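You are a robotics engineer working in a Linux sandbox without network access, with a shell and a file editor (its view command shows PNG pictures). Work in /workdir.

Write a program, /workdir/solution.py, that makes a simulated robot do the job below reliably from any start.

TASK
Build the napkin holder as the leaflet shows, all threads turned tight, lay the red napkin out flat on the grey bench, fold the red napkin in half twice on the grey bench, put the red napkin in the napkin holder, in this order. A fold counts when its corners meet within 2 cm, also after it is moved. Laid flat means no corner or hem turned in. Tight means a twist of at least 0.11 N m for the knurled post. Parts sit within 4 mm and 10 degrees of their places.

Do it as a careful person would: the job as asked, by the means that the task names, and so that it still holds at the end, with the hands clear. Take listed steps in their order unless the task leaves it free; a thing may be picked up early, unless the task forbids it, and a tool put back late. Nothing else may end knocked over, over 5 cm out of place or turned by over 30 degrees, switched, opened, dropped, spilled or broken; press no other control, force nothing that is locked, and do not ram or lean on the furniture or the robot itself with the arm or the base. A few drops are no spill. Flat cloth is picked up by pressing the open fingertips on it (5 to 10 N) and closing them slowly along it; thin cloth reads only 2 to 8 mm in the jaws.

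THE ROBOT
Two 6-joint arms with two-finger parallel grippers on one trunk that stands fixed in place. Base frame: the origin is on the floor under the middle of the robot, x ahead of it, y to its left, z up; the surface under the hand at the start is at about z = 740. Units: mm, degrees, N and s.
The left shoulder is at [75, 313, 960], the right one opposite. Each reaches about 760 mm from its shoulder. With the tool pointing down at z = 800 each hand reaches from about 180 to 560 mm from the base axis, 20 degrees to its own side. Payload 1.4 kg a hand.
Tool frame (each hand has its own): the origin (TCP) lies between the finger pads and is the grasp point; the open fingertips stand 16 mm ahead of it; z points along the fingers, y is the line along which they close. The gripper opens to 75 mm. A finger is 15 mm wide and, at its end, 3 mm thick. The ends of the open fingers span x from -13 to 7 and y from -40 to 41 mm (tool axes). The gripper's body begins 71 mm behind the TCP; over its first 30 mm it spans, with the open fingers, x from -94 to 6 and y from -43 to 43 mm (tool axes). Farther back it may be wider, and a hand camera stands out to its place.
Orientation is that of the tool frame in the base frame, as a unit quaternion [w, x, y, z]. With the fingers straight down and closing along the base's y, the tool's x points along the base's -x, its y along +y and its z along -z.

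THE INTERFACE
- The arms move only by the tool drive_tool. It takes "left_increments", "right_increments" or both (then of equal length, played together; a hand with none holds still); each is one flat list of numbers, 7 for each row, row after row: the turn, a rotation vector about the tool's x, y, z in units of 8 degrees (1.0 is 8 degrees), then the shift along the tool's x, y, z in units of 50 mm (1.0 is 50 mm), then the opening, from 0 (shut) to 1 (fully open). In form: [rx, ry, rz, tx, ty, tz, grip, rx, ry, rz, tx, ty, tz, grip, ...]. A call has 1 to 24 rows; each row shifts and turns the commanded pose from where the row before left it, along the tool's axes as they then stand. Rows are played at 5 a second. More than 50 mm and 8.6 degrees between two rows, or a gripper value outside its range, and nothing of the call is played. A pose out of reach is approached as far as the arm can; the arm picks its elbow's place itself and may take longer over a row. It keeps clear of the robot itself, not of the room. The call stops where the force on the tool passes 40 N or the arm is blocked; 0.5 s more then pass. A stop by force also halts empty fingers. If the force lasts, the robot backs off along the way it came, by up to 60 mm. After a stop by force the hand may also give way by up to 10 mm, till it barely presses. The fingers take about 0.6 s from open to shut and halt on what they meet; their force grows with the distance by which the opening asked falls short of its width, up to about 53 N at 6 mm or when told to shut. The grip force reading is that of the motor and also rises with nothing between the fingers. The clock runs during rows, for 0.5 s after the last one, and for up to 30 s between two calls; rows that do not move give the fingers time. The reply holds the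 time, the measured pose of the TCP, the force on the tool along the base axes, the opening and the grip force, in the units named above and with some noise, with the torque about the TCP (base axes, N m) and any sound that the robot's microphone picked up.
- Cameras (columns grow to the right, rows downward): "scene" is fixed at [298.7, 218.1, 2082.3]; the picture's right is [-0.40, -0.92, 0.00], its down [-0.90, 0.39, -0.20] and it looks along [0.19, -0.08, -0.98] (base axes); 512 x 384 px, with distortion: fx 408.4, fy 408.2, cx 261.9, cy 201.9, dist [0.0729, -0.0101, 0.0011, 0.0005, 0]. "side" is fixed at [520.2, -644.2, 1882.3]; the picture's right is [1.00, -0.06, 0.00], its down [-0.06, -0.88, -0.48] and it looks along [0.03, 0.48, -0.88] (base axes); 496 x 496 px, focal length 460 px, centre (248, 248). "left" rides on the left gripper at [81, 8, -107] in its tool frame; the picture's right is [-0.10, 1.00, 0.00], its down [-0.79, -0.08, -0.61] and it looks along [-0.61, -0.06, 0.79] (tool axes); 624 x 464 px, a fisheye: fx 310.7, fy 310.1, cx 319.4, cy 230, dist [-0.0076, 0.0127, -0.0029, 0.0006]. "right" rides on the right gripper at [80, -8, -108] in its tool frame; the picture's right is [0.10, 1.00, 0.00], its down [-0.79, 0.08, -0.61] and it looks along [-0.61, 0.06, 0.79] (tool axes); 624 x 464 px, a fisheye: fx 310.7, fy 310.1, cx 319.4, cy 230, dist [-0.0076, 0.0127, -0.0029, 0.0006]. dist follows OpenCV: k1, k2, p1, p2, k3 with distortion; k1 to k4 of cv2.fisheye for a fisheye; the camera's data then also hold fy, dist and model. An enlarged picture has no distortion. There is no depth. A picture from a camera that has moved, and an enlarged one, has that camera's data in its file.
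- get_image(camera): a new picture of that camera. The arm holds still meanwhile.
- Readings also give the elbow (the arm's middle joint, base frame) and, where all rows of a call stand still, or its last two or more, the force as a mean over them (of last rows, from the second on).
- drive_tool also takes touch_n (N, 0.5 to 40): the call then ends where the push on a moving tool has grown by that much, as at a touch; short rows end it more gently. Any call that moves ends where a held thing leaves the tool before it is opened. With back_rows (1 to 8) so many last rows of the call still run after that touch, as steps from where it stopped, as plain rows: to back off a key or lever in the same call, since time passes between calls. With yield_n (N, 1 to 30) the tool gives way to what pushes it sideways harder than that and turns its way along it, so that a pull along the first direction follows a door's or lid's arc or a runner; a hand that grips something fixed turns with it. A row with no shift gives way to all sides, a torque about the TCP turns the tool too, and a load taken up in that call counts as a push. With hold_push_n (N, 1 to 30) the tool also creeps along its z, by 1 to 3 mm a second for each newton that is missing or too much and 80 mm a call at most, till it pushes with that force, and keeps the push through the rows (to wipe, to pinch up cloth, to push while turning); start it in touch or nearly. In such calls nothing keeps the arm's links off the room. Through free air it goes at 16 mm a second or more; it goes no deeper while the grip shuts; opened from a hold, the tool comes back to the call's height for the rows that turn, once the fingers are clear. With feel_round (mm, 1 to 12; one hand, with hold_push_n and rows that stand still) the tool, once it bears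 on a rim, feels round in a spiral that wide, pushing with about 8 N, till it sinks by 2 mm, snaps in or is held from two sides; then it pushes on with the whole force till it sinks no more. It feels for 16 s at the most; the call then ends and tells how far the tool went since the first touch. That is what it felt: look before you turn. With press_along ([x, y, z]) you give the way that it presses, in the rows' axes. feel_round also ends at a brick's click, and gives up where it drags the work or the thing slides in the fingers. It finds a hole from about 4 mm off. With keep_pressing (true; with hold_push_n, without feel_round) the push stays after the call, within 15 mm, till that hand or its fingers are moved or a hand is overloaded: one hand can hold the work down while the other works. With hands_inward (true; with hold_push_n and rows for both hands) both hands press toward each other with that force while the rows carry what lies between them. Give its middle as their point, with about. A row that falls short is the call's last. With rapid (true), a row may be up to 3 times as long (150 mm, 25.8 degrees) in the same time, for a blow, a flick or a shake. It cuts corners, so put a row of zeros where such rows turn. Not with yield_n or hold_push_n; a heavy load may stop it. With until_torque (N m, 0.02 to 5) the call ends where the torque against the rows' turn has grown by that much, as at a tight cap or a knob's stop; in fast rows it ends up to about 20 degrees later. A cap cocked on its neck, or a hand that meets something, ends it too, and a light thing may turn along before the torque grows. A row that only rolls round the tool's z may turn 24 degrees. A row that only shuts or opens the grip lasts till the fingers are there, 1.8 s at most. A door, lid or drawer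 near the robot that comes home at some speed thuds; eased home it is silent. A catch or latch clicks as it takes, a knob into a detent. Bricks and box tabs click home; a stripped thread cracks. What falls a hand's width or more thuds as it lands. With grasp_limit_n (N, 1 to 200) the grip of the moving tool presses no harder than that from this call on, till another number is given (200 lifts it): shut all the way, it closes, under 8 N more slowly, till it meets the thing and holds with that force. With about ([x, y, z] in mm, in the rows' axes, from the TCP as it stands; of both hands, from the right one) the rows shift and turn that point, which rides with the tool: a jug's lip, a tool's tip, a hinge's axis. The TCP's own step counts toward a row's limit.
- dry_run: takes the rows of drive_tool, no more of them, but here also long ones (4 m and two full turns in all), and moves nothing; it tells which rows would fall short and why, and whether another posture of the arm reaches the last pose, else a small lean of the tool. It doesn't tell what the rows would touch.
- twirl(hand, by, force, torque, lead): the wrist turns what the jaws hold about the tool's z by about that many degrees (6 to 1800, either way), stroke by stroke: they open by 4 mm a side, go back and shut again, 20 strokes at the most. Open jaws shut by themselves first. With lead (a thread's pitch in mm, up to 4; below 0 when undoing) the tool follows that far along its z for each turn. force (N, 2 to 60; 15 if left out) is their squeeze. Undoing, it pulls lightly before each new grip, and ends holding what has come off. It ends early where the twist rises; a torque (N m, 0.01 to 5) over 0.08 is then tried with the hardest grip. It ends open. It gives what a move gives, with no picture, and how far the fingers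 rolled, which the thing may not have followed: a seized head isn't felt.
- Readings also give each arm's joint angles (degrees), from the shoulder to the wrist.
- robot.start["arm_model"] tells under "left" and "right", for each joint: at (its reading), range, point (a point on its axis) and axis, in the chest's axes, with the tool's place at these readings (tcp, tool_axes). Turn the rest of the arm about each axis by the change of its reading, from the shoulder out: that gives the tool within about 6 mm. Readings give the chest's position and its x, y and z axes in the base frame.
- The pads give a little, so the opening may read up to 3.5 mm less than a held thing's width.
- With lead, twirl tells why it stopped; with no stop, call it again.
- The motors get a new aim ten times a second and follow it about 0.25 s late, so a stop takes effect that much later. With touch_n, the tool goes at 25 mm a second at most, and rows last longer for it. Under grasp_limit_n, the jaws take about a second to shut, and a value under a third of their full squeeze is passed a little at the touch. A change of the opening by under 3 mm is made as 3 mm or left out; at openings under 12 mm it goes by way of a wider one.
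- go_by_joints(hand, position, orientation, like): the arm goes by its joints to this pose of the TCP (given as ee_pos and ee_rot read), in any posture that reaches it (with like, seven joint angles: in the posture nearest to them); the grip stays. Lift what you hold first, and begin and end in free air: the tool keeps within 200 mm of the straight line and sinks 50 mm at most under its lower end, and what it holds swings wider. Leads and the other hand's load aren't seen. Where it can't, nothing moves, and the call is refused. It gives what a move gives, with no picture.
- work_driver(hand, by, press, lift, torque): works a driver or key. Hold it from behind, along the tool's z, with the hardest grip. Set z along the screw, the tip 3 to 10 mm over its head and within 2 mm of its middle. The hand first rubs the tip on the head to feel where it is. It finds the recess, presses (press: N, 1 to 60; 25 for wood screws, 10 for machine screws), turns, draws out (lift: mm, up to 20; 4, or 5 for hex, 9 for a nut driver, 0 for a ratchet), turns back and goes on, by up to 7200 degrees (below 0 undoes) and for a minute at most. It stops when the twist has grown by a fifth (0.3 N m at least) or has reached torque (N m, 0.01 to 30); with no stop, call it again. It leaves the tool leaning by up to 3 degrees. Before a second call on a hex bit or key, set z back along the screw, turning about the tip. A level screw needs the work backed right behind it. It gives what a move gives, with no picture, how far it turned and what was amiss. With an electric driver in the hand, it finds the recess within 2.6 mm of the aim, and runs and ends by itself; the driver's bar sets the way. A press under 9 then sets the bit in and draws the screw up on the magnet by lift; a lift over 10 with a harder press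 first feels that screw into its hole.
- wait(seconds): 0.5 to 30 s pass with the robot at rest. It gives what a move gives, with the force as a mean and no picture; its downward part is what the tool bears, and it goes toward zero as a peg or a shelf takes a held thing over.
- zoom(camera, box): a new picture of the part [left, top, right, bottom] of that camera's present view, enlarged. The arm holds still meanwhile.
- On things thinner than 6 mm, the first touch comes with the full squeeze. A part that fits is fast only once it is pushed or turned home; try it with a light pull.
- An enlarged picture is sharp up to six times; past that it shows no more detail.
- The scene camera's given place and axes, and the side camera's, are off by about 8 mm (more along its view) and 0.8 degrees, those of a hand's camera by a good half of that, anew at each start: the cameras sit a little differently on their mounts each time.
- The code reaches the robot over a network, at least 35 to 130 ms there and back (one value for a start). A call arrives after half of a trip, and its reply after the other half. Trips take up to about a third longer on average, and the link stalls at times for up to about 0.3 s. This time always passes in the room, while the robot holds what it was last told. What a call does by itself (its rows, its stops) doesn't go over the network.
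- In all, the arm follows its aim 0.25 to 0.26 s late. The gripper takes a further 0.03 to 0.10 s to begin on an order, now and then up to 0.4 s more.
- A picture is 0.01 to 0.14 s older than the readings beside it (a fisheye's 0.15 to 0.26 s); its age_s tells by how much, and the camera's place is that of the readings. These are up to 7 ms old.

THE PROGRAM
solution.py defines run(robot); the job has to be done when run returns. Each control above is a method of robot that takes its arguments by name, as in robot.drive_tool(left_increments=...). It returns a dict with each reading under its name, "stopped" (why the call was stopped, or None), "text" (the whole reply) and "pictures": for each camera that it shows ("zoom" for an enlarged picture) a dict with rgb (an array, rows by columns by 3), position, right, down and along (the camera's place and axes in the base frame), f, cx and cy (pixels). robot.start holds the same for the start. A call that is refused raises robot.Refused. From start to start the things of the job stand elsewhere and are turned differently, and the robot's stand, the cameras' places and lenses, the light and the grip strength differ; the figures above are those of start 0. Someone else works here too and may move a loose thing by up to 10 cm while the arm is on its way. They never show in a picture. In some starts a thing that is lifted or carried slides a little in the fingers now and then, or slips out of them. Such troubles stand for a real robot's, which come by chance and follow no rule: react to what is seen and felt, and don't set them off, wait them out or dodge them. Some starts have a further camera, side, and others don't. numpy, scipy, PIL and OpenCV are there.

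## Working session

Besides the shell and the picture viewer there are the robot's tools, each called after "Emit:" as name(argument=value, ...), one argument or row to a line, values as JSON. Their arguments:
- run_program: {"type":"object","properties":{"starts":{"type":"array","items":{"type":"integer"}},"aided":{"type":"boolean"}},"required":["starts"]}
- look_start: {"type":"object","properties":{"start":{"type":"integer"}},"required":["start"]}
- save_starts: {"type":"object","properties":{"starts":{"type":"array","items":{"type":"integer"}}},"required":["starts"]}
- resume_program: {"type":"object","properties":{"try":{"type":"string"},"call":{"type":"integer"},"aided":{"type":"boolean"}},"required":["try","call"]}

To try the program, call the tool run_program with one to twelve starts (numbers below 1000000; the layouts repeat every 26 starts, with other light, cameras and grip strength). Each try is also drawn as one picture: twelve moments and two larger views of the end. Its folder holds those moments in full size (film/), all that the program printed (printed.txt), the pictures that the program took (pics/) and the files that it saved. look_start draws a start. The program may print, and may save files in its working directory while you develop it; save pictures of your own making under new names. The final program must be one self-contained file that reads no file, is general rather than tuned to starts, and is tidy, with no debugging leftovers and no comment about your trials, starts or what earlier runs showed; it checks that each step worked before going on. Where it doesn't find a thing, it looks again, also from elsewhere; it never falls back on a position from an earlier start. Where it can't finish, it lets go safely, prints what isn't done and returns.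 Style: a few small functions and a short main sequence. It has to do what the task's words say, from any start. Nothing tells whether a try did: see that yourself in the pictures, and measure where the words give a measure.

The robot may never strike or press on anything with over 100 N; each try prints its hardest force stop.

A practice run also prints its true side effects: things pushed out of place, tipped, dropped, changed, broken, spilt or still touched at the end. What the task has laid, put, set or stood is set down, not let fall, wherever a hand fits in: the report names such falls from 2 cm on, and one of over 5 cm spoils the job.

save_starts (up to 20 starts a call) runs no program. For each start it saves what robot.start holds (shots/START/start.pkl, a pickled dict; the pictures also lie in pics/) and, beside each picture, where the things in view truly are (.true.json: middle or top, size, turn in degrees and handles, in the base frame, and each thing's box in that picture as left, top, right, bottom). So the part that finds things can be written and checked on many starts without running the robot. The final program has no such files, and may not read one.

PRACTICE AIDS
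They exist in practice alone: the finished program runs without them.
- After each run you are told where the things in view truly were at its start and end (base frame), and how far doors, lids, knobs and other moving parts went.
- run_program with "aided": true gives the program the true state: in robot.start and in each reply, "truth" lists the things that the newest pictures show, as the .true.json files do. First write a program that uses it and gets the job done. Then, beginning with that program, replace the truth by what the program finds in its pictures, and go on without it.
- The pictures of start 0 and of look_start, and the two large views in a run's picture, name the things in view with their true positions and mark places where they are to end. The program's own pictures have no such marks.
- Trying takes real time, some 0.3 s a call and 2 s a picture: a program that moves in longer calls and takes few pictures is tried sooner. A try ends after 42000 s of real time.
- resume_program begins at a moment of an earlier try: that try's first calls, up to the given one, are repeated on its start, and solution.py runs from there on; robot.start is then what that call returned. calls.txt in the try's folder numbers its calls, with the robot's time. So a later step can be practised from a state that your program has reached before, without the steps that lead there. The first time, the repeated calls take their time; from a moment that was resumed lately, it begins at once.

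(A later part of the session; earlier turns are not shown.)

```bash
cd /workdir && cat tests/full0.py && cat src/f_assemble.py | head -400
```

```text
class Stop(BaseException): pass
_hot = [_tm.time()]; story = []; count = [0]; cur = {}
def hot(robot):
    stops = open('/workdir/stop').read().split() if _os.path.exists('/workdir/stop') else []
    if str(start_no()) in stops or 'all' in stops or _tm.time() - robot.t0 > CAP: raise Stop()
    if _os.path.exists('/workdir/hot.py') and _os.path.getmtime('/workdir/hot.py') != _hot[0]:
        _hot[0] = _os.path.getmtime('/workdir/hot.py'); exec(compile(open('/workdir/hot.py').read(), 'hot.py', 'exec'), globals()); print('[hot]'); return True
_zoom = Rig.zoom
def _zoom2(s, *a, **k):
    s.last_zoom = _zoom(s, *a, **k); return s.last_zoom
Rig.zoom = _zoom2
def tell(s):
    story.append(s); print('STORY', s); open('story.txt', 'w').write(' '.join(story) + f' | {(_tm.time() - cur["t0"]) / 60:.0f}min\n')
_survey = survey
def survey(room):
    _survey(room); robot = room.rig.robot; cur['room'] = room
    d = [(at(p) - t['centre'])[:2] for n, p in (('napkin holder', room.holder), ('rail board', room.board)) for t in robot.truth if t['name'] == n and 'centre' in t]
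    room.off = np.r_[np.mean(d, 0), 0] if d else np.zeros(3); checkpoint(room, 'surveyed'); clock(room, 'surveyed')
_run = run
@guard
def run(robot):
    cur['t0'] = robot.t0
    try: hot(robot); _run(robot)
    except Stop: tell('STOPPED')
    finally: tell('END'); say(open('story.txt').read())


# ---------------------------------------------------------------- taking parts and passing them on

LOOK_BACK = 70.0
RUN_IN = (0.0, 12.0, 30.0, LOOK_BACK)
MEETING_PLACES = box((340, 410), (-50, 30, 110), (870, 920))
ALL_ATTITUDES = attitudes(range(0, 106, 15))
SCREW_SQUEEZE, TIGHT = 36.0, 0.19  # N, and N m


def backed(tools, by):
    return tools @ shift(z=-by)


def seat_margins(room, part, grips):
    """For each turn of a part and each of some grips, the margin of reach and room at its seat."""
    hand, kind = room.rig.right, part.kind
    tools = (room.holder @ part.seat @ kind.turns)[:, None] @ grips
    slack = np.minimum(hand.slack(tools), hand.slack(moved(tools, 45 * Z)))
    gaps = room.clearance(hand, tools, kind.widths[0] + 12, [part], other=False, load=False)
    return np.minimum(slack, 3 * gaps.reshape(slack.shape))


def seating_grips(room, part):
    """The numbers of the grips with which the right hand can seat a part, and how good each is."""
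    grips = part.kind.grips[:part.kind.last]
    margins = seat_margins(room, part, grips).max(0)
    numbers = np.flatnonzero(margins > min(4, margins.max() - 6))
    askew = 40 * (1 + grips[:, 2, 2]) + 25 * np.abs(grips[:, 2, 1] - 0.13) + np.abs(grips[:, 1, 3]) / 5
    return numbers, (np.minimum(margins, 8) - askew)[numbers]


def gaps_beside(kind, grasp, width, numbers):
    """For some grips, the least gap to a hand that holds the part, while the one comes in and the other goes."""
    grips, taken = grasp @ kind.grips[numbers], kind.widths[0]
    moments = [(backed(grips, b), taken + 12, width) for b in RUN_IN] + [(grips, taken, width)]
    moments += [(shift(z=b) @ grips, taken, width + 10) for b in (0, 15, 40)]
    return np.min([ball_gap(place_balls(tools, hand_balls(theirs)), hand_balls(mine)) for tools, theirs, mine in moments], 0)


def plan_meeting(room, giver, part, grasp, width, numbers, merits):
    """The best (score, giver's pose, taker's grip) for passing a part on."""
    taker, kind = room.rig.other(giver), part.kind
    gaps = gaps_beside(kind, grasp, width, numbers)
    wide = gaps > np.clip(gaps.max() - 2, -2, 4)
    numbers, merits = numbers[wide], (merits + np.minimum(gaps, 9) + 0.6 * np.minimum(gaps, 18) - 12)[wide]
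    best = (-np.inf, None, None)
    tools = (np.array([pose(p) for p in MEETING_PLACES])[:, None] @ ALL_ATTITUDES).reshape(-1, 4, 4) @ pose(-carry(grasp, kind.middle))
    own = np.minimum(giver.slack(tools), giver.slack(backed(tools, 50)))
    tools, own = tools[own > 7][::2], own[own > 7][::2]
    theirs = (tools @ grasp)[:, None] @ kind.grips[numbers]
    slack = np.minimum(own[:, None], np.minimum(taker.slack(theirs), taker.slack(backed(theirs, LOOK_BACK))))
    downward = -(theirs @ taker.mount)[..., 2, 2]
    scores = np.where(slack > 4, np.minimum(slack, 14) + merits + 8 * downward + room.whims(slack.shape), -np.inf)
    for i, k in zip(*np.unravel_index(np.argsort(-scores, None)[:400:5], scores.shape)):
        if scores[i, k] <= best[0]:
            break
        mine, look = arm_balls(giver, tools[i], width), backed(theirs[i, k], LOOK_BACK)
        big = mine[mine[:, 3] > 15]
        gap = min(ball_gap(balls[balls[:, 3] > 15], big) for balls in (arm_balls(taker, t, JAW_SPAN) for t in (theirs[i, k], look)))
        gap = min(gap, ball_gap(place_balls(backed(look, 50), hand_balls(JAW_SPAN)), big) - 20)
        gap = min(gap, room.clearance(giver, [tools[i], backed(tools[i], 50)], other=False, load=False).min() - 10,
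                  room.clearance(taker, [theirs[i, k], look], JAW_SPAN, [part], other=False).min() - 10)
        middle = carry(tools[i] @ grasp, kind.middle)
        behind = middle + np.outer(np.arange(30, 330, 25), unit(middle - at(look @ taker.mount)))
        backdrop = min(ball_gap(np.c_[behind, np.zeros(len(behind))], big), *(block.distance(behind).min() for block in TRUNK))
        score = scores[i, k] + min(gap - 12, 0) + 0.3 * min(backdrop - 30, 0)
        if gap > 2 and score > best[0]:
            best = (score, tools[i], numbers[k])
    return best


def pick_margins(room, hand, part, without=()):
    """For each of a part's grips, the margin of reach and room where the part lies, and the opening to come with."""
    kind = part.kind
    tools = part.pose @ kind.grips
    slack = np.minimum(hand.slack(tools) - 2, np.minimum(hand.slack(backed(tools, LOOK_BACK)), hand.slack(moved(tools, 50 * Z))))
    margins, openings = np.full(len(tools), -np.inf), kind.widths + 14
    for width, spare in itertools.product(set(kind.widths), (14, 8)):
        some = np.flatnonzero((kind.widths == width) & (slack > 1) & (tools[:, 2, 2] < -0.3))
        moments = [(0, 0), (0, width)] + [(b, width + (spare if b < LOOK_BACK else 30)) for b in RUN_IN]
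        gaps = np.min([room.clearance(hand, backed(tools[some], b), opening, [part, *without], other=False) - 0.1 * b for b, opening in moments], 0)
        margin = np.minimum(np.minimum(0.7 * slack[some], 2 * gaps + 4), 6) - (14 - spare) / 3 - 2 * (kind.depths[some] > 11)
        openings[some] = np.where(margin > margins[some], width + spare, openings[some])
        margins[some] = np.maximum(margin, margins[some])
    return margins, openings


def choose_pick(room, hand, part, wanted):
    """The best (score, grip, opening) for picking a part up, so that it can go on to one of the wanted grips of the right hand."""
    kind, (numbers, merits) = part.kind, wanted
    margins, openings = pick_margins(room, hand, part)
    scores = np.where(margins > -2 - 2 * room.mishaps, margins - 2 * (part.pose @ kind.grips)[:, 2, 2] - 4 * part.misses + room.whims(len(margins)) / 3, -np.inf)
    if norm(at(hand.aim) - part.middle) < 150:
        scores -= np.array([apart(hand.aim, t) for t in backed(part.pose @ kind.grips, LOOK_BACK)]) @ (1 / 40, 1 / 12)
    best, tried = (-np.inf, None, None), 0
    for n in np.argsort(-scores):
        if scores[n] <= best[0] or tried == 12:
            break
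        score = scores[n] - 9 * (hand is room.rig.left or n not in numbers)
        if hand is room.rig.left and gaps_beside(kind, inv(kind.grips[n]), kind.widths[n], numbers).max() > 6:
            tried += 1
            score += np.clip(plan_meeting(room, hand, part, inv(kind.grips[n]), kind.widths[n], numbers, merits)[0] / 4 + 2, 0, 9)
        if score > best[0]:
            best = (score, n, openings[n])
    return best


def run_in(hand, tool, opening):
    """Go the last of the way to a grip along the fingers."""
    hand.go(backed(tool, 28), opening=opening)
    hand.settle(backed(tool, 28), 1.5, 3)
    hand.go(hand.aim @ shift(z=26), 9)
    hand.settle(tool, 0.8, 4)


def close_on(room, hand, part, number, opening):
    tool, width = part.pose @ part.kind.grips[number], part.kind.widths[number]
    run_in(hand, tool, opening)
    if apart(hand.pose, tool)[0] > 7 or not width - 5 < hand.jaws(0) < width + 3:
        hand.jaws(opening)
        hand.go(backed(tool, LOOK_BACK))
        part.missed(number)
        raise Mishap(f"the {hand.name} hand missed a {part.kind.name}")
    grasp, part.on_board = inv(hand.pose) @ part.pose, False
    hand.part, hand.grip, hand.grasp = part, number, shift(y=-carry(grasp, at(part.kind.grips[number]))[1]) @ grasp


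def lift_out(room, hand, part, in_stands):
    """Lift a gripped part, and return the way. One that lies under something is drawn out sideways; one in stands is rocked so as not to jam."""
    ways = [[70 * Z]]
    if abs(part.pose[2, 2]) < 0.6:
        ways += [[5 * Z, 5 * Z + far * turn(Z, a)[:3, 0], 70 * Z + far * turn(Z, a)[:3, 0]] for far in (15, 35, 60) for a in range(0, 360, 30)]

    def path(way):
        stops = [hand.aim] + [moved(hand.aim, by) for by in way]
        return [p for a, b in zip(stops, stops[1:]) for p in hand.line(b, 9, a)]

    def merit(way):
        poses = np.array(path(way))
        gaps = room.clearance(hand, moved(poses, 3 * Z), hand.width, other=False)
        return np.minimum(gaps - 2.5, 0).sum() + np.minimum(hand.slack(poses), 0).sum() - 0.1 * len(poses)

    poses = [hand.aim] + path(max(ways, key=merit))
    rocking = [moved(hand.aim, 1.8 * i * Z) @ turn(Y, 2.5 * np.sin(i * np.pi / 2)) @ shift(y=4 * part.misses.any() * np.sin(i * np.pi / 3)) for i in range(1, 17)]
    hand.follow(rocking + poses[4:] if in_stands else poses[1:])
    return poses


def swung(rail, view):
    """The pose of a held rail, which may have swung round its bar and slid along it between the fingers."""
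    light = np.log(cv2.GaussianBlur(view.rgb.astype(np.float32), (0, 0), 1).mean(-1) + 20)
    backdrop, hand = cv2.morphologyEx(light, cv2.MORPH_CLOSE, disc(17)), np.zeros(light.shape, np.uint8)
    for solid in gripper(view.width):
        cv2.fillConvexPoly(hand, cv2.convexHull(np.int32(view.project(carry(view.tool, solid.points)))), 1)
    thin = (np.clip(2 * (backdrop - light), 0, 1) - 0.5) * np.clip(2 * (backdrop - np.median(light[hand > 0])) - 0.7, 0, 1) * (hand == 0)
    wire = np.concatenate([np.linspace(a, b, int(norm(b - a)), endpoint=False) for a, b in zip(WIRE, WIRE[1:])])

    def changed(swing, slide):
        return rail.pose @ shift(0, slide, 56) @ turn(Y, swing) @ shift(z=-56)

    def merit(change):
        cells = view.project(carry(changed(*change), wire))
        cells = cells[view.inside(cells)]
        column, row = cells[np.unique(cells // 7 @ (1, 1000), return_index=True)[1]].round().astype(int).T
        return thin[row, column].sum() - min(abs(change[0]) / 7, 2.5) - abs(change[1]) / 16

    return changed(*max(itertools.product(range(-135, 136, 3), range(-30, 31, 2)), key=merit))


def check_grasp(room, hand):
    """See how the part sits in the fingers; tells whether that is about as it was taken."""
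    part = hand.part
    if hand.width < 1:
        hand.part = None
        raise Mishap(f"a {part.kind.name} slipped out of the {hand.name} hand")
    view, best = hand.picture(), 0.0
    if part.kind is RAIL:
        part.pose = swung(part, view)
        hand.grasp = inv(hand.pose) @ part.pose
    for mm in (2, 7):
        share, found = match(room, part, enlarge(room, view, part, 2 * mm + 3), (mm, 0.5, mm), (3, 2.5 * mm, 3), hand.pose)
        best = max(best, share)
        if share > 0.62:
            part.pose, hand.grasp = found, inv(hand.pose) @ found
            break
    return best > 0.38


def grounded(room, part, view):
    """A part's pose, slid along the line of sight to the height at which it must lie or stand."""
    resting = room.board @ part.stand if part.on_board else bedded(room, part.kind, part.pose)
    ray = part.middle - at(view.pose)
    return moved(part.pose, ray * np.clip(carry(resting, part.kind.middle)[2] - part.middle[2], -3, 3) / min(ray[2], -0.6 * norm(ray)))


def look_closely(room, part, view):
    """The pose of a part that a hand is about to take; None if it lies elsewhere nearby, where it is then noted."""
    share, board = sight_board(room, view) if part.on_board else (0, None)
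    last = part.pose
    for part.pose, mm in ([(board @ part.stand, 6)] if share > 0.7 else []) + [(last, 6), (last, 14)]:
        if measure(room, part, view, (mm, mm, mm / 2), 8):
            return grounded(room, part, view)
    require(not part.on_board and spot(room, part, view, view), f"a {part.kind.name} is not where it was")


def take(room, hand, part, number, opening):
    """Grip a part and lift it; see that it comes up, and that the parts board does not."""
    in_stands = part.on_board and part.kind is RAIL
    close_on(room, hand, part, number, opening)
    way = lift_out(room, hand, part, in_stands)
    if not check_grasp(room, hand) or (in_stands and sight_board(room, hand.picture())[0] < 0.8 - room.mishaps // 4 / 10):
        hand.follow(way[::-1])
        release(room, hand)
        part.missed(number)
        raise Mishap(f"a {part.kind.name} does not come up as it should")


def pick_up(room, part):
    """Take a loose part with the hand that can best."""
    wanted, seen = seating_grips(room, part), None
    for _ in range(4):
        if seen is None:
            hand = max(room.rig.hands, key=lambda h: choose_pick(room, h, part, wanted)[0] + 1.5 * room.whims(None))
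            park(room, room.rig.other(hand))
        score, number, opening = choose_pick(room, hand, part, wanted)
        print("   pick", hand.name, score, number, opening)
        require(number is not None, f"no hand can get at a {part.kind.name}")
        look = backed(part.pose @ part.kind.grips[number], LOOK_BACK)
        if seen is not None and np.all(np.array(apart(look, hand.pose)) < (25, 17)):
            part.pose = seen
            return take(room, hand, part, number, opening)
        travel(room, hand, look, opening + 16)
        seen = look_closely(room, part, hand.picture())
        if not part.on_board and part.pose[2, 2] < 0.9:
            part.pose = bedded(room, part.kind, part.pose)
    raise Mishap(f"a {part.kind.name} does not lie still")


def first_to_take(room, part):
    """The part itself, or a rail that stands so close over it that the fingers do not get at it."""
    def margin(*without):
        return max(pick_margins(room, hand, part, without)[0].max() for hand in room.rig.hands)

    rails = [p for p in room.parts if p.kind is RAIL and p.on_board and part.kind is POST]
    if rails and (now := margin()) < min(room.mishaps, 4) - 1:
        return max([(now + 3, part)] + [(margin(rail), rail) for rail in rails], key=lambda option: option[0])[1]
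    return part


def release(room, hand, spare=10.0):
    hand.part = None
    hand.jaws(hand.width + spare, grasp_limit_n=200)
    hand.go(backed(hand.aim, 45))


def put_down(room, hand):
    """Lay the held part on an open spot of the bench, toward the left hand's side, and see how it has come to lie."""
    part = hand.part
    balls = np.r_[hand_balls(hand.width + 10), place_balls(hand.grasp, part.balls)]
    tools = ATTITUDES.copy()
    tools[:, :2, 3] = -(tools @ hand.grasp @ pose(part.kind.middle))[:, :2, 3]
    tools[:, 2, 3] = BENCH_Z + 3 - (place_balls(tools, balls) @ [0, 0, 1, -1]).min(1)
    heights = (tools @ hand.grasp @ pose(part.kind.middle))[:, 2, 3]
    spots = box(range(240, 561, 40), range(-440, 481, 40), (0,))
    tools = np.concatenate([moved(tools[heights < heights.min() + 6], spot) for spot in spots[within(spots, room.bench, BENCH_SIZE / 2 - 70)]])
    tools = tools[np.minimum(hand.slack(tools), hand.slack(backed(tools, 45))) > 4]
    points = place_balls(tools @ hand.grasp, part.balls[::3])[..., :3]
    free = np.min([block.distance(points) for block in TRUNK + room.obstacles([part])[len(room.fixtures()):]], (0, 2))
    for tool in tools[np.argsort(norm(tools[:, :2, 3] - (380, 200)) / 12 - np.minimum(free, 55) + room.whims(len(tools)))[:600]]:
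        if room.clearance(hand, moved(tool, 12 * Z), hand.width + 10, other=False)[0] > 12:
            park(room, room.rig.other(hand))
            travel(room, hand, moved(tool, 30 * Z))
            hand.settle(tool, 1.5)
            release(room, hand)
            return search(room, part)
    raise Mishap(f"there is no room to put a {part.kind.name} down")


def pass_on(room, part):
    """Give a part from the left hand to the right, in a grip that can seat it."""
    giver, taker = room.rig.hands
    score, tool, number = plan_meeting(room, giver, part, giver.grasp, giver.width, *seating_grips(room, part))
    print("   meeting", score, number)
    if tool is None:
        return put_down(room, giver)
    park(room, taker)
    travel(room, giver, tool)
    require(check_grasp(room, giver), f"a {part.kind.name} has shifted in the left hand")
    opening = part.kind.widths[number] + 12
    travel(room, taker, backed(part.pose @ part.kind.grips[number], LOOK_BACK), opening + 20)
    giver.part = None
    try:
        if giver.width < 1 or not measure(room, part, taker.picture(), 6, 1.5):
            raise Mishap(f"the right hand does not see the {part.kind.name}")
        close_on(room, taker, part, number, opening)
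        if giver.jaws(giver.width + 10) < giver.opening - 4:
            giver.jaws(0)
            release(room, taker)
            raise Mishap("the fingers of the two hands are in each other's way")
    except Mishap:
        giver.part = part
        raise
    giver.go(backed(giver.aim, 50))
    park(room, giver)


# ---------------------------------------------------------------- seating the parts

def sight_holder(room, view, hiding=(), reaches=NEAR_SEARCH):
    """The holder's pose as a hand's camera sees it, and that sight."""
    camera, holder = [view.tool, view.hand.mount], Unknown(room.holder, (reaches[0] / 3,) * 2 + (2,), (0.5, 0.5, reaches[0] / 10))
    hiding = own_hand(view, camera) + [([holder, p.seat], p.kind.solids) for p in room.parts if p.fast] + list(hiding)
    sight = Sight(view, camera, [holder], HOLDER, hiding)
    share = fit([sight], [holder], reaches)
    trace(sight, f"holder {share:.2f}")
    if share < 0.55:
        raise Mishap("the holder is not where it was")
    place_holder(room, holder.value)
    return holder, sight


def watch(room, part, seat):
    """Bring the left hand's camera to see a seat from the side, which the right hand's sees from above."""
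    left, right = room.rig.hands
    point = carry(seat, (0, 0, 30))
    tools = lookouts(room, left, point, (330, 400, 480, 580, 700), 815)
    gazes, ranges = gaze_of(left, tools, point), norm((tools @ left.mount)[:, :3, 3] - point)
    sideways = 1 if part.kind is POST else np.minimum(np.abs(gazes @ seat[:3, 0]), 0.75)
    merits = sideways - np.abs(gazes[:, 2] + 0.4) - ranges / 600 - np.abs(left.joints(tools) - left.joints(left.aim)).sum(1) / 3000
    best, seated = tools[np.argsort(-merits)[:180:15]], seat @ inv(right.grasp)
    gaps = [min(gap_to_partner(left, tool), arms_apart({left: tool, right: seated}), 40) for tool in best]
    for tool in best[np.argsort(np.negative(gaps), kind="stable")[:4]]:
        with contextlib.suppress(Mishap):
            return travel(room, left, tool, JAW_SPAN)


def sight_seat(room, part):
    """Correct the pose of a part that is held at its seat; returns the seat's pose as seen with it. A plate may have slid far along its length."""
    (left, hand), kind = room.rig.hands, part.kind
    view, side = hand.picture(), left.picture()
    part.pose = swung(part, view) if kind is RAIL else part.pose
    middle = pose(part.middle, hand.pose)
    place, lookout = Unknown(middle, (3, 0.5, 3), (3, 3, 3)), Unknown(side.tool, 8, 1.5)
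    body = [place, inv(middle) @ part.pose]
    holder, above = sight_holder(room, view, [(body, kind.solids)])
    beside = Sight(side, [lookout, left.mount], [holder], HOLDER, above.screens + own_hand(side, [lookout]))
    sights, own = [], []
    for whole in [above] + [beside] * (fit([beside], [lookout], NEAR_SEARCH) > 0.55):
        near = room.rig.zoom(whole.view, np.r_[outskirts(part, 6), carry(room.holder @ part.seat, box((-20, 20), (-20, 20), (0,)))], 104)
        sights += [whole, Sight(near, whole.camera, [holder], HOLDER[:2] + (RIMS if kind is RAIL else HOLDER[2:] + STUDS), whole.screens)]
        own.append(Sight(near, whole.camera, body, kind.solids, own_hand(view, above.camera) + own_hand(whole.view, whole.camera) + [([holder], HOLDER[1:])]))
    fits = []
    for slide in (0, 10, -10):
        place.guess, place.step = moved(middle, slide * part.pose[:3, 1]), np.zeros(6)
        fit(sights + own, [holder, place, lookout], (30, 20, 14, 10, 7, 5, 3, 2))
        trace(sights[1::2] + own, f"seat {np.round([s.matched() / max(20, s.expected) for s in sights + own], 2)}")
        fits.append((sum(s.matched() for s in own) / max(20, sum(s.expected for s in own)), resolve(body), holder.value))
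        if kind is not PLATE or fits[-1][0] > 0.82:
            break
    share, found, base = fits[-1 if fits[-1][0] > 0.82 else 0]
    if share > 0.5:
        hand.grasp = inv(hand.pose) @ found
    part.pose = hand.pose @ hand.grasp
    seat = min(base @ part.seat @ kind.turns, key=lambda seat: apart(seat, part.pose)[1])
    print("   seen", untwist(inv(seat) @ part.pose), truth_at(room, part, seat))
    return seat


def held_well(hand):
    """Whether the part sits in the fingers about as one of the grips for seating it has it."""
    kind = hand.part.kind
    return hand.grip < kind.last and np.all(np.array(apart(inv(hand.grasp), kind.grips[hand.grip])) < (16, 18))


def over_seat(room, part):
    """Bring the held part close over its seat; returns the seat's pose as the hand sees it."""
    hand, kind = room.rig.right, part.kind
    tools = room.holder @ part.seat @ kind.turns @ inv(hand.grasp)
    slack = seat_margins(room, part, inv(hand.grasp)[None])[:, 0]
    if kind is POST:
        first = strokes(hand, room.holder @ part.seat)[1]
        liking = -np.array([apart(tool, first)[1] for tool in tools]) / 10
    else:
        liking = unit(at(room.holder) - at(room.holder @ part.seat)) @ -tools[:, :3, 0].T
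    seat = room.holder @ part.seat @ kind.turns[np.argmax(np.minimum(slack, 6) + liking)]
    aloft = np.array([moved(seat @ inv(hand.grasp), height * Z) for height in (64, 55, 46)])
    travel(room, hand, aloft[np.argmax(np.minimum(hand.slack(aloft), 1))])
    require(check_grasp(room, hand), f"a {kind.name} has shifted in the right hand")
    watch(room, part, seat)
    for height in (kind.mouth + 18, kind.mouth + 6):
        seat = hover(room, part, seat, height)
    return seat


def hover(room, part, seat, height):
    """Hold a part at a height over its seat, and look at both."""
    hand = room.rig.right
    require(hand.width > 1 and held_well(hand), f"a {part.kind.name} has shifted in the right hand")
```

```bash
cd /workdir && sed -n 401,720p src/f_assemble.py
```

```text
    hand.go(moved(seat @ inv(hand.grasp), height * Z), 15)
    hand.settle(moved(seat @ inv(hand.grasp), height * Z))
    return sight_seat(room, part)


def probes(kind):
    """Changes to a seat's pose at which to try a part, in turn."""
    ring = [pose(radius * turn(Z, a)[:3, 0]) for radius in (1.8, 3.5) for a in range(0, 360, 60)]
    turned = [shift(y=end) @ turn(Z, angle) @ shift(y=-end) for angle in (1, -1) for end in (SOCKET_Y, -SOCKET_Y)]
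    along = [shift(y=y) for y in (3, -3, 6, -6, 9, -9, 12, -12)]
    return [np.eye(4)] * 2 + {POST: ring, RAIL: turned + along[:2] + ring[:6], PLATE: along[:4] + ring[:6:3] + along[4:]}[kind]


def push_in(room, part, seat, depth):
    """Lower the held part into its seat, trying round about till its foot gets down to `depth`; returns the aim that holds it there."""
    hand, kind = room.rig.right, part.kind
    tries, heights = probes(kind), {}
    for fresh in range(len(tries)):
        limit = np.clip(max(heights.values(), default=0) - 6, depth, depth + 3 * (kind is not RAIL))
        number = min(heights, key=heights.get) if depth <= min(heights.values(), default=limit) < limit else fresh
        above = moved(seat @ tries[number] @ inv(hand.grasp), (kind.mouth + 2.5) * Z)
        hand.go(above)
        hand.settle(above, 0.5)
        down = moved(hand.aim, -(kind.mouth + 1) * Z)
        hand.follow(hand.line(down, 4) + [hand.pushing(down, -3 * Z, at(hand.grasp))] * 2)
        heights[number] = part.pose[2, 3] - seat[2, 3] + FLEX * max(0, hand.force[2])
        print("   push", kind.name, number, untwist(inv(seat) @ part.pose), hand.force, round(heights[number], 1), truth_of(room, part))
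        centred = moved(down, (at(seat @ tries[number]) - at(part.pose)) * [0.7, 0.7, 0])
        if "snap" in room.rig.heard or (heights[number] < limit and (kind is POST or stands_in(room, part))):
            return centred
        hand.go(moved(down, (kind.mouth + 7) * Z))
        if kind is RAIL or heights[number] < limit or fresh % 3 == 0:
            seat = hover(room, part, seat, kind.mouth + 6)
    hand.go(moved(above, 40 * Z))
    raise Mishap(f"a {kind.name} does not go into its seat")


def stands_in(room, part):
    """Whether the foot of the held part is seen in its seat, and not beside it."""
    seat = sight_seat(room, part)
    ends = box((0,), np.array((-0.5, 0.5)) * np.ptp(part.kind.points[:, 1]), (0,))
    off = carry(inv(seat) @ part.pose, ends) - ends
    print("   stands", off.ravel())
    return norm(off[:, :2]).max() < 6


def strokes(hand, seat):
    """The longest run of poses in which the hand can roll round the head of a post on its seat."""
    rolls = np.array([seat @ shift(z=54) @ DOWN @ turn(Z, a) for a in np.arange(0, 720, 7.5)])
    good = (hand.slack(rolls) > 2) & (np.abs(hand.joints(rolls)[:, 5]) < 100)
    runs = [list(run) for ok, run in itertools.groupby(range(len(rolls)), good.__getitem__) if ok]
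    return rolls[max(runs, key=len, default=[])[:24]]


def screw_on(room, part, seat):
    """Turn a post down its stud till the jaws slip round its head; their squeeze limits the torque."""
    hand, head = room.rig.right, part.kind.widths[0]
    down = push_in(room, part, seat, 7.5)
    stroke = strokes(hand, seat)
    hand.go(down)
    park(room, room.rig.left)
    hand.part, turned, tight = None, 0, False
    while not tight and turned < 2400:
        now = np.argmin([apart(hand.aim, t)[1] for t in stroke])
        if turned == 0 and now < len(stroke) - 4 and apart(hand.aim, stroke[now])[1] < 10:
            hand.follow(stroke[now:])
            turned, now = 7.5 * (len(stroke) - now), len(stroke) - 1
        hand.jaws(head + 11)
        if apart(hand.aim, stroke[now])[1] < 10:
            hand.follow([*stroke[now::-3], stroke[0]], rapid=True)
        else:
            travel(room, hand, stroke[0])
        hand.settle(stroke[0], 1.0, 3)
        if hand.jaws(0, grasp_limit_n=SCREW_SQUEEZE if turned < 1200 else 200) < head - 5:
            raise Mishap("a post came off its stud")
        hand.follow([stroke[1], stroke[2], stroke[2]])
        lag = hand.joints(hand.aim)[5] - hand.joints(hand.pose)[5]
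        tight = (room.rig.reply["right_moment"][2] + JOINT_STIFFNESS[5] * (lag - 0.5)) / 2 > TIGHT
        print("   stroke", turned, round(lag, 2), room.rig.reply["right_moment"][2], untwist(inv(stroke[2]) @ hand.pose)[:3])
        if tight:
            hand.follow([stroke[3]] * 2)
        else:
            hand.follow(stroke[3:], until_torque=0.2)
        turned += apart(stroke[0], hand.pose)[1]
    release(room, hand)
    if not tight:
        raise Failed("a post does not get tight")
    return True


def press_home(room, part, seat, down):
    """Press the held rail down, rocking it a little, till it snaps in; tells whether it did."""
    hand = room.rig.right
    for force in range(8, 61, 6):
        slid = at(part.pose) - at(seat) + FLEX * hand.force[2] * Z
        if "snap" in room.rig.heard or hand.force[2] > 32 or slid[2] < -8 or norm(slid[:2]) > 12:
            break
        rocking = [moved(down, 2.5 * turn(Z, a)[:3, 0]) for a in (0, 90, 180, 270)] + [down] * 2
        hand.follow([hand.pushing(p, -force * Z, at(hand.grasp)) for p in rocking])
        print("   press", force, untwist(inv(seat) @ part.pose), hand.force, room.rig.heard)
    return "snap" in room.rig.heard


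def click_in(room, part, seat):
    hand = room.rig.right
    down = push_in(room, part, seat, 6.0)
    if not press_home(room, part, seat, down):
        hand.follow(hand.line(down, 20) + hand.line(moved(down, 50 * Z), 10, down))
        raise Mishap("a rail does not snap in")
    hand.go(moved(down, -2 * Z), 20)
    release(room, hand)
    return True


def click_again(room, part):
    """Take hold of a rail that stands in its sockets, and press it home."""
    hand, (numbers, merits) = room.rig.right, seating_grips(room, part)
    number = numbers[merits.argmax()]
    seat = part.seat @ part.kind.turns[seat_margins(room, part, part.kind.grips[[number]]).argmax()]
    park(room, room.rig.left)
    travel(room, hand, backed(room.holder @ seat @ part.kind.grips[number], LOOK_BACK), 40)
    part.pose, room.rig.heard = sight_holder(room, hand.picture(), reaches=WIDE_SEARCH)[0].value @ seat, ""
    close_on(room, hand, part, number, 24)
    down = hand.aim
    press_home(room, part, part.pose, down)
    hand.go(down, 20)
    release(room, hand)
    return True


def slot_in(room, part, seat):
    """Stand the name plate in its slot; tells whether it is seen to sit right once the fingers are open."""
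    hand, middle = room.rig.right, part.kind.middle
    hand.go(push_in(room, part, seat, 6.0))
    hand.jaws(hand.width + 10)
    off = inv(sight_seat(room, part)) @ part.pose
    release(room, hand, 0)
    return norm(carry(off, middle) - middle) < 4 and abs(off[2, 1]) < np.sin(np.radians(5))


# ---------------------------------------------------------------- building the holder

LANE = 435.0


def workable(room, holder, spare):
    """Whether the right hand reaches all the empty seats of the holder at this pose, with some mm to spare."""
    hand = room.rig.right
    holder = moved(holder, spare * unit((at(holder) - shoulder(hand.side)) * [1, 1, 0]))
    for part in room.parts:
        if part.kind is POST and not part.fast:
            if len(strokes(hand, holder @ part.seat)) < 8:
                return False
        elif not part.fast:
            tools = ((holder @ part.seat @ part.kind.turns)[:, None] @ part.kind.grips[:part.kind.last]).reshape(-1, 4, 4)
            good = (np.minimum(hand.slack(tools), hand.slack(moved(tools, 45 * Z))) > 3) & (tools[:, 2, 2] < -0.7)
            if not np.any(good & (trunk_gap(hand, tools, hand_balls(16)) > 5)):
                return False
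    return True


def lane(room, holder):
    """The width of bench that is left for the napkin between the holder and the board."""
    return carry(inv(room.bench) @ room.board, BOARD[0].points)[:, 1].min() - carry(inv(room.bench) @ holder, HOLDER[0].points)[:, 1].max()


def roomy(room, holder):
    """From 0 to 3, how well a pose of the holder suits the building, and leaves room for the napkin."""
    return workable(room, holder, max(10, 22 - 6 * room.mishaps)) * (1 + np.digitize(lane(room, holder), (LANE - 20, LANE + 20)))


def dragged(holder, socket, by):
    """Where the holder ends when one of its sockets is dragged a little way."""
    point, lever = carry(holder, socket), holder[:3, :3] @ socket
    swing = np.degrees(np.cross(lever, by)[2] / (lever[:2] @ lever[:2] + 170 ** 2))
    return pose(point + by) @ turn(Z, swing) @ pose(-point) @ holder


def stands_free(room, holder):
    """Whether the holder at this pose is on the bench, and has come too near to nothing."""
    rims = [carry(place, box(*[np.linspace(-HOLDER_HALF, HOLDER_HALF, 7)] * 2, (8,))) for place in (holder, room.holder)]
    things = [(block, -10) for block in room.heap] + [(block, 5) for block in [*room.clutter, Block(room.board, (*BOARD_HALF, 99))]]
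    return within(rims[0], room.bench, BENCH_SIZE / 2 + 25 + 6 * min(room.mishaps, 4)).all() and all(
        block.distance(rims[0]).min() > min(least, block.distance(rims[1]).min()) for block, least in things)


def socket_grips(room, socket):
    """The free grips on a socket, in the holder's frame and the best first. A rail has to stand between the fingers."""
    hand, tools = room.rig.right, room.holder @ pose(socket) @ attitudes((0, 15, 30)) @ shift(z=-16)
    tools = tools[np.minimum(hand.slack(tools), hand.slack(backed(tools, LOOK_BACK))) > 4]
    grips = inv(room.holder) @ (tools[room.clearance(hand, tools, 32, other=False) > 1] if len(tools) else tools)
    if any(part.fast and part.kind is RAIL for part in room.parts):
        grips = grips[np.abs(grips[:, 0, 1]) > 0.99]
    return grips[np.argsort(10 * grips[:, 2, 2] - grips[:, :3, 0] @ unit(socket))]


def plan_drag(room, rating, least):
    """The shortest of the drags that bring the holder to a best rated pose: a socket grip, and the holder's poses on the way."""
    hand, best = room.rig.right, (0, None, None)
    drags = [(socket, grips, turn(Z, way)[:3, 0], [room.holder]) for socket in box((-SOCKET_X, SOCKET_X), (-SOCKET_Y, SOCKET_Y), (HOLDER_TOP + 4,))
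             for grips in [socket_grips(room, socket)] if len(grips) for way in range(0, 360, 20)]
    for socket, grips, way, path in sorted(drags, key=lambda drag: drag[2][0]) * 22:
        holder = dragged(path[-1], socket, 15 * way)
        if best[0] < 3 and stands_free(room, holder):
            path.append(holder)
            tools = np.array(path)[:, None] @ grips
            good = np.minimum(hand.slack(tools[::-3]).min(0), hand.slack(backed(tools[-1], 75))) > 4
            if good.any():
                best = max(best, (rating(room, holder), grips[good.argmax()], np.array(path)), key=lambda drag: drag[0])
    require(best[0] > least, "the holder cannot be brought to a better place")
    return best[1:]


def pull_along(room, hand, grip, path):
    """Drag the gripped holder through poses. The hand turns as the holder is seen to, so that no finger bears on a rail."""
    askew = 0.0
    for count, goal in enumerate([*path[1:], path[-1]] @ inv(path[0]) @ hand.pose, 1):
        hand.go(hand.corrected(pose(at(goal)) @ turn(Z, askew) @ pose(-at(goal)) @ goal, 0.9, 70), 12)
        place_holder(room, hand.pose @ inv(grip))
        if count % 2 == 0 and any(part.fast and part.kind is RAIL for part in room.parts):
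            with contextlib.suppress(Mishap):
                sight_holder(room, hand.picture(), reaches=WIDE_SEARCH)
                askew += heading((room.holder @ grip @ inv(hand.pose))[:3, 0])
                print("   askew", count, round(askew, 1), hand.force)


def drag_holder(room, rating=roomy, least=0.0):
    """Pull the holder along by one of its sockets; returns whether the hand got a hold of that."""
    hand = room.rig.right
    grip, path = plan_drag(room, rating, least)
    print("   drag", at(grip), at(path[0]), heading(path[0, :3, 0]), at(path[-1]), heading(path[-1, :3, 0]))
    travel(room, hand, backed(room.holder @ grip, LOOK_BACK), 50)
    run_in(hand, sight_holder(room, hand.picture())[0].value @ grip, 32)
    held = 11 < hand.jaws(0) < 20
    if held:
        with contextlib.suppress(Mishap):
            pull_along(room, hand, inv(room.holder) @ hand.pose, path)
        hand.go(hand.pose)
    release(room, hand, 16)
    hand.go(backed(hand.aim, 30), opening=50)
    print("   dragged", held, at(room.holder), heading(room.holder[:3, 0]))
    sight_holder(room, hand.picture(), reaches=WIDE_SEARCH)
    print("   sighted", at(room.holder), heading(room.holder[:3, 0]))
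    return held


def fit_step(room, part):
    """Take the next step with a part, from whichever hand has it."""
    left, right = room.rig.hands
    if not workable(room, room.holder, -4 if right.part or left.part else 4):
        if right.part:
            put_down(room, right)
        drag_holder(room)
    elif not left.part and not right.part:
        pick_up(room, first_to_take(room, part))
    elif part not in (left.part, right.part):
        put_down(room, left if left.part else right)
    elif left.part:
        pass_on(room, part)
    elif not held_well(right):
        put_down(room, right)
    else:
        room.rig.heard = ""
        part.fast = {POST: screw_on, RAIL: click_in, PLATE: slot_in}[part.kind](room, part, over_seat(room, part))
        place_holder(room, room.holder)
    return part.fast


def find_again(room, part):
    """Look anew at the bench and at the part; a held one that gives trouble is laid down, to be taken afresh."""
    relocate(room)
    for hand in room.rig.hands:
        if hand.part and check_grasp(room, hand) and room.mishaps % 3:
            return
        if hand.part:
            return put_down(room, hand)
    search(room, part)


def persist(room, what, step, recover, most=10):
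    """Take steps till one has a result, and return that; after a mishap, recover first."""
    room.mishaps, amiss = 0, False
    for _ in range(3 * most):
        try:
            if amiss:
                recover()
            amiss = False
            result = step()
            if result:
                return result
        except Mishap as mishap:
            print(f"Trying again: {mishap}.")
            room.mishaps, amiss = room.mishaps + 1, True
        if room.mishaps > most:
            break
        checkpoint(room, what)
    if amiss:
        recover()
    raise Failed(f"I could not {what}")


def build_holder(room):
    """Fit the parts in the leaflet's order."""
    list_parts(room)
    for part in room.parts[:2]:
        persist(room, "find both posts", lambda: search(room, part) or True, lambda: relocate(room), 3)
    if lane(room, room.holder) < LANE:
        persist(room, "make room", lambda: drag_holder(room), lambda: relocate(room))
    for part in room.parts:
        persist(room, f"fit a {part.kind.name}", lambda: fit_step(room, part), lambda: find_again(room, part))


def secure_rails(room):
    """Press the rails home again, if one has been heard to pop loose."""
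    for part in room.parts:
        if part.kind is RAIL and room.rig.loose:
            persist(room, "click a rail in again", lambda: click_again(room, part), lambda: relocate_boards(room), 3)
    room.rig.loose = 0
```

```bash
cd /workdir && ./py - <<'E'
from sub import sub
sub('i_napkin.py','''        signs = [1.75 * abs(2 * length - 187), 1.5 * (2 * width - 188), 4 * (188 - 2 * width), 445 * (0.985 - fill), 2.1 * self.brim(cloth, inward, aside),
                 2.1 * self.brim(cloth, opened, -aside), 2 * norm(cloth.outline - middle - length * inward - width * opened).min(), 60 * min(1, 1 - cloth.order())]''',
'''        signs = [1.4 * abs(2 * length - 187), 1.3 * (2 * width - 188), 4 * (188 - 2 * width), 360 * (0.985 - fill), 1.7 * self.brim(cloth, inward, aside),
                 1.6 * self.brim(cloth, opened, -aside), 2.3 * norm(cloth.outline - middle - length * inward - width * opened).min(), 60 * min(1, 1 - cloth.order())]''')
sub('i_napkin.py','''        gap, choosy = folds.gap(cloth), moves.count("s") < 3 and room.rig.reply["time"] < PATIENCE
        if gap < MEETING - 3 * choosy and in_holder''','''        gap = folds.gap(cloth)
        if gap < MEETING and in_holder''')
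E
for r in 167 168 170; do for d in runs/${r}_start*; do s=${d##*start}; echo "$r $s L$((s%26)): $(sed 's/ 1:.*//' $d/story.txt | cut -c1-420)"; done; done; ls tests | tr '\n' ' '
```

```text
167 52 L0: drag BUILT16
167 53 L1: drag [a rail does not snap in] [a rail does not snap in] [a rail does not snap in] BUILT25
167 56 L4: drag [a post is not where it was] [a post is nowhere to be seen] [a post is nowhere to be seen] [a post is nowhere to be seen] [a post is nowhere to be seen] [a post is nowhere to be seen] [a post is nowhere to be seen] [a post is nowhere to be seen] [a post is nowhere to be seen] [a post is nowhere to be seen] [a post is nowhere to be seen] [a post is nowhere to be seen] END | 25min
167 57 L5: drag BUILT16
167 58 L6: drag BUILT18
167 59 L7: drag BUILT17
167 61 L9: drag BUILT20
167 65 L13: drag [the left hand missed a post] [the left hand missed a post] [the left hand missed a post] [the left hand missed a post] [the left hand missed a post] [the left hand missed a post] [the left hand missed a post] [the left hand missed a post] [the left hand missed a post] [the left hand missed a post] [the left hand missed a post] END | 15min
167 66 L14: drag [a rail has shifted in the ri] [a name plate does not go int] [a name plate slipped out of ] [no hand can get at a name pl] [a name plate is nowhere to b] [no hand can get at a name pl] [no hand can get at a name pl] [a name plate is not where it] [no hand can get at a name pl] [no hand can get at a name pl] [a name plate is not where it] [no hand can get at a name pl] END | 37min
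167 68 L16: drag BUILT15
167 71 L19: [no hand can get at a post] [the left hand missed a post] [no hand can get at a post] BUILT18
167 77 L25: drag BUILT16
168 210 L2: drag BUILT18
168 211 L3: drag BUILT17
168 60 L8: drag [the right hand cannot reach ] [no free way for the left han] [no free way for the left han] [no free way for the left han] [no free way for the left han] [no free way for the left han] [no free way for the left han] [no free way for the left han] [no free way for the left han] [no free way for the left han] [no free way for the left han] [no free way for the left han] END | 15min
168 62 L10: BUILT19
168 64 L12: drag [a rail has shifted in the ri] BUILT20
168 67 L15: drag BUILT18
168 69 L17: drag [a rail does not come up as i] [the right hand does not see ] [a rail is not where it was] [a rail is nowhere to be seen] [a rail is nowhere to be seen] [a rail is nowhere to be seen] [a rail is nowhere to be seen] [a rail is nowhere to be seen] [a rail is nowhere to be seen] [a rail is nowhere to be seen] [a rail is nowhere to be seen] [a rail is nowhere to be seen] [a rail is nowhere to be seen] [a rail is now
168 72 L20: drag drag [a rail does not snap in] [a rail has shifted in the ri] [a rail has shifted in the ri] BUILT25
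168 73 L21: drag BUILT17
168 74 L22: drag [the right hand cannot reach ] [the right hand cannot reach ] BUILT19
168 75 L23: drag [the right hand does not see ] [the right hand does not see ] BUILT19
168 76 L24: drag [the holder cannot be brought] drag [the holder cannot be brought] drag [the holder cannot be brought] drag [the holder cannot be brought] drag [the holder cannot be brought] drag [the holder cannot be brought] drag [the holder cannot be brought] drag [the holder cannot be brought] drag [the holder cannot be brought] drag [the holder cannot be brought] drag [the holder cannot be brought] END | 5min
170 167 L11: drag BUILT17
170 60 L8: drag [a rail does not come up as i] [a rail does not snap in] [a rail does not snap in] [a rail has shifted in the ri] BUILT24
170 69 L17: drag [a post slipped out of the le] [a rail does not come up as i] [a rail slipped out of the le] [the left hand missed a rail] [a rail does not come up as i] [a rail slipped out of the le] BUILT23
170 76 L24: drag [a post slipped out of the le] [no hand can get at a post] [no hand can get at a post] [no hand can get at a post] [no hand can get at a post] [no hand can get at a post] [no hand can get at a post] [no hand can get at a post] [no hand can get at a post] [no hand can get at a post] [no hand can get at a post] END | 11min
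170 79 L1: drag BUILT19
170 82 L4: drag [the holder cannot be brought] drag [the right hand cannot reach ] BUILT20
170 84 L6: BUILT19
170 88 L10: BUILT19
170 91 L13: drag BUILT21
170 92 L14: drag [a post slipped out of the le] [a rail does not snap in] BUILT23
170 97 L19: [no hand can get at a post] [the fingers of the two hands] [the fingers of the two hands] BUILT21
170 98 L20: drag BUILT19
air1.py asm1.py asm2.py batch1.py batch2.py c1.py calib.py close.py cloth0.py cloth1.py cloth2.py cloth3.py cloth_common.py common.py common_old.py d1.py d2.py d3.py dry1.py dry2.py dry3.py edgelab.py fakefeed.py find1.py flat1.py flat2.py flat3.py flat4.py fling1.py fold1.py fold2.py fold3.py fold4.py fold5.py full0.py hang.py hooks.py iron1.py l1.py lab0.py lab1.py lab2.py look3.py meet1.py meetlab.py ob1.py ob2.py ob3.py ob4.py outback.py pinch1.py pinch2.py pinchlab.py pl.py shake1.py side1.py smoke.py spread1.py stow1.py stow2.py survey.py t1.py t10.py t11.py t12.py t13.py t2.py t3.py t4.py t5.py t6.py t7.py t7c.py t8.py t8c.py t9.py twolab.py twolab1.py twolab2.py w1.py wipe.py 
```

```bash
cd /workdir && cat > tests/asm3.py <<'E'
CAP = 2100
def heights(room):
    room.rig.robot.get_image(camera='scene')
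    tell('Z' + ','.join('%.0f' % t['centre'][2] for t in room.rig.robot.truth if 'centre' in t and any(k in t['name'] for k in ('rail', 'post', 'plate')) and 'board' not in t['name']))
def serve_napkin(room):
    heights(room)
    if start_no() in TWISTED:
        with contextlib.suppress(Failed):
            persist(room, 'drag', lambda: 'twisted' in cur or drag_holder(room, lambda room, h: min(3, norm(at(h) - at(room.holder)) / 9)), lambda: relocate_boards(room), 2)
        heights(room); tell(f'loose{room.rig.loose}'); room.rig.loose = 1
        secure_rails(room); heights(room)
E
./py - <<'E'
from sub import sub
sub('tests/hooks.py','start_no() in (84, 167, 82)','start_no() in TWISTED')
sub('tests/hooks.py','CAP = 4500; EXTRA = 3','CAP = 4500; EXTRA = 3; TWISTED = (54, 90, 101, 105, 123, 124, 86)')
E
grep -n "def things" -A4 dev/devtail.py; cat tests/smoke.py; ./py - <<'E'
import json,glob
print([ (t['name'],list(t)) for t in json.load(open(glob.glob('/workdir/shots/0/pics/*scene.true.json')[0]))][:12] if 0 else open(glob.glob('/workdir/shots/*/pics/*scene*true.json')[0]).read()[:1500])
E
```

```text
20:def things(rig, name):
21-    return [t for t in rig.robot.truth if t['name'] == name]
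22-class _P(_pk.Pickler):
23-    def persistent_id(s, o):
24-        if isinstance(o, _Log): return 'robot'
def survey(room): cur['room'] = room
def build_holder(room): pass
_Room = Room
def Room(robot):
    globals()['Room'] = _Room; return surveyed(robot)
{"time_s": 0.0, "things": [{"name": "napkin holder", "centre": [508.0, -368.0, 752.0], "size": [284.0, 284.0, 25.0], "yaw": 42.0, "tilt": 0, "foot_top_z": [740.0, 765.0], "box": [176, 121, 232, 172]}, {"name": "name plate", "centre": [340.0, 391.0, 769.0], "size": [70.0, 4.0, 40.0], "yaw": -103.0, "tilt": 0, "foot_top_z": [749.0, 789.0], "box": [327, 212, 338, 224]}, {"name": "wire rail", "centre": [527.0, 383.0, 778.0], "size": [6.0, 168.0, 59.0], "yaw": -103.0, "tilt": 0, "foot_top_z": [749.0, 808.0], "box": [293, 234, 321, 254]}, {"name": "knurled post", "centre": [647.0, 407.0, 751.0], "size": [25.0, 25.0, 56.0], "yaw": 43.0, "tilt": 83, "foot_top_z": [731.0, 770.0], "box": [288, 263, 300, 269]}, {"name": "wire rail", "centre": [510.0, 315.0, 778.0], "size": [6.0, 168.0, 59.0], "yaw": -103.0, "tilt": 0, "foot_top_z": [749.0, 808.0], "box": [285, 222, 313, 241]}, {"name": "knurled post", "centre": [386.0, 378.0, 760.0], "size": [25.0, 25.0, 56.0], "yaw": -58.0, "tilt": 83, "foot_top_z": [740.0, 779.0], "box": [321, 218, 328, 229]}, {"name": "red napkin", "centre": [506.0, -6.0, 759.0], "corners": [[377.0, 105.0, 741.0], [445.0, -69.0, 797.0], [593.0, -76.0, 742.0], [600.0, 38.0, 764.0]], "top_z": 812.0, "own_corners": [[539.0, 16.0, 741.0], [593.0, -76.0, 742.0], [491.0, -103.0, 741.0], [377.0, 105.0, 741.0]], "lies_open": 0.24, "box": [232, 171, 285, 208]}, {"name": "grey bench", "top": [648.0, -20.0, 740.0], "size": [1190.0, 790.0], "yaw": -90.0}, {"name": "napkin holder
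```

```bash
cd /workdir && (timeout 300 ./py dev/labsmoke.py 54 tests/hooks.py tests/full0.py tests/smoke.py 2>&1 | tail -5 | cut -c1-400) ; python3 build.py tests/hooks.py tests/full0.py tests/asm3.py; cat dev/d76.py | head -20; cat dev/fake.py | head -60; ls hot.py stop
```

```text
[checkpoint fold the napkin: call 170]
Traceback (most recent call last):
  File "sol", line 3307, in call
  File "sol", line 3051, in <lambda>
  File "sol", 
from fake import *
n=int(sys.argv[1])
room=setup('170_start76',n); part=room.parts[1]
print(room.mishaps,part.middle,[(b.centre.round(),b.half.round(),b.distance(part.middle).round()) for b in room.heap])
for h in room.rig.hands: print(h.name,pick_margins(room,h,part)[0].max())
for b in room.heap: b.half=b.half*[1,1,0]-[0,0,30]
for h in room.rig.hands: print(h.name,pick_margins(room,h,part)[0].max())
# a robot that goes where it is told: smoke tests of the handling code on kept pictures
import lib, time, sys, re
from vc import *
from sync import step
class Fake:
    Refused=KeyError
    def __init__(s,room,widths=(2.5,)):
        s.room=room; s.cmd={h.name:h.command.copy() for h in room.rig.hands}; s.w={h.name:h.width for h in room.rig.hands}; s.start=shot(3); s.widths=itertools.cycle(widths); s.n=0
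        for h in room.rig.hands: h.squeeze=0
    def reply(s):
        r={'stopped':None,'text':'','time':0}
        for h,T in s.cmd.items():
            x,y,z,w=Rotation.from_matrix(T[:3,:3]).as_quat(); r.update({h+'_ee_pos':at(T),h+'_ee_rot':[w,x,y,z],h+'_grip_width':s.w[h],h+'_grasp_force':50,h+'_wrist_force':[0,0,0]})
        return r
    def drive_tool(s,**k):
        s.n+=1
        for h in s.cmd:
            rows=np.reshape(k.get(h+'_increments',[]),(-1,7)); m=3 if k.get('rapid') else 1
            assert len(rows)<=24 and all(norm(r[:3])*8<8.6*m and norm(r[3:6])<m for r in rows)
            for row in rows: s.cmd[h]=step(s.cmd[h],row); s.w[h]=row[6]*75 or (s.w[h] if s.w[h]<9 else next(s.widths))
        return s.reply()
    def wait(s,**k): return s.reply()
    def get_image(s,camera): return s.start
def setup(run,n,widths=(2.5,)):
    room=ck(run,n); room.rig.robot=Fake(room,widths)
    for p in room.parts: p.kind={'post':POST,'rail':RAIL}.get(p.kind.name,PLATE); p.balls=p.kind.balls
    lib.lies_still=lambda *a: True; lib.checkpoint=lambda *a: None; lib.relocate_boards=lambda *a: None
    return room
def feed(pics):
    it=iter(pics)
    def find(room):
        park(room,*room.rig.hands); run,name=next(it); c=cl(run,name); print('LOOK',name,c.open,round(c.share,2),round(time.process_time())); return c
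    lib.find_napkin=find
def built(run): return int(re.search(r'checkpoint built: call (\d+)',open(f'/workdir/runs/{run}/log.txt').read())[1])
ls: cannot access 'hot.py': No such file or directory
ls: cannot access 'stop': No such file or directory
```

```bash
cd /workdir && (timeout 300 ./py dev/labsmoke.py 54 tests/hooks.py tests/full0.py tests/smoke.py > /tmp/smoke.txt 2>&1); cat dev/labsmoke.py | head -40; grep -n "STORY" /tmp/smoke.txt | cut -c1-60 | tr '\n' ' ' | cut -c1-1500; ls -t /tmp/*.txt /tmp/*/log.txt 2>/dev/null | head
```

```text
# labsmoke.py tests... : build with the fake feed, run, print the story, then build for real
import sys,os,subprocess,shutil
os.chdir('/workdir'); subprocess.run(['python3','build.py','tests/fakefeed.py',*sys.argv[2:]],check=True); src=open('solution.py').read()
subprocess.run(['python3','build.py',*sys.argv[2:]],check=True)
d=f'/tmp/000_start{sys.argv[1]}'; shutil.rmtree(d,ignore_errors=True); os.makedirs(d); os.chdir(d)
import types; m=types.ModuleType('sol'); sys.modules['sol']=m; exec(compile(src,'sol','exec'),m.__dict__)
f=object.__new__(m._fk.Fake); f.start=m._fk.shot(3); m.run(f); print(open('story.txt').read())
t=open('log.txt').read()
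if 'Traceback' in t: print(t[t.index('Traceback'):][:1500])
17:STORY BUG AttributeError("'Rig' object has no attribute ' 29:STORY BUG AttributeError("'Rig' object has no attribute ' 41:STORY BUG AttributeError("'Rig' object has no attribute ' 
/tmp/000_start54/log.txt
/tmp/smoke.txt
/tmp/000_start55/log.txt
/tmp/000_start81/log.txt
/tmp/d1.txt
/tmp/d0.txt
```

```bash
cd /workdir && grep -n "AttributeError" /tmp/000_start54/log.txt | head -3; grep -n "loose\|heard" src/b_robot.py; cat tests/fakefeed.py | head -40
```

```text
20:AttributeError: 'Rig' object has no attribute 'loose'
22:STORY BUG AttributeError("'Rig' object has no attribute 'loose'")
32:AttributeError: 'Rig' object has no attribute 'loose'
145:        self.heard, self.loose = "", 0
155:        self.reply, sounds = reply, reply.get("heard") or ""
156:        self.heard += sounds
157:        self.loose = max(0, self.loose + sounds.count("pop") - sounds.count("snap"))
import sys; sys.path.insert(0, '/workdir/dev')
import fake as _fk
def surveyed(robot):
    room, _ = restore(robot, '152_start3', 167); robot._r.__init__(room); return room
def lies_still(*a): return True
def relocate_boards(*a): pass
def find_clutter(*a): pass
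def off_middle(*a): return 1.0
def seen_shift(h, c, p, g): return g
_state = ['flat']
def find_napkin(room):
    park(room, *room.rig.hands); last = story[-1].rstrip('*') if story else ''
    s = _state[0] = {'F': 'f1' if _state[0] == 'flat' else 'f2', 'w': 'w', 'T': 't', 'R': 's' if _state[0] in ('f2', 's') else 'f1', 'STOW': 's', 'u': 'flat', 'r': 'flat', 'H': 'flat'}.get(last, _state[0])
    run = '144_start3' if s in ('flat', 'f1') else '152_start3'
    v = room.rig.last_zoom = _fk.kept(run, s); v.hand = None; room.rig.robot.truth = v.truth; c = _fk.cl(run, s)
    if story.count('F') > 2: raise Stop()
    return Cloth(c.plan, v.grey)
```

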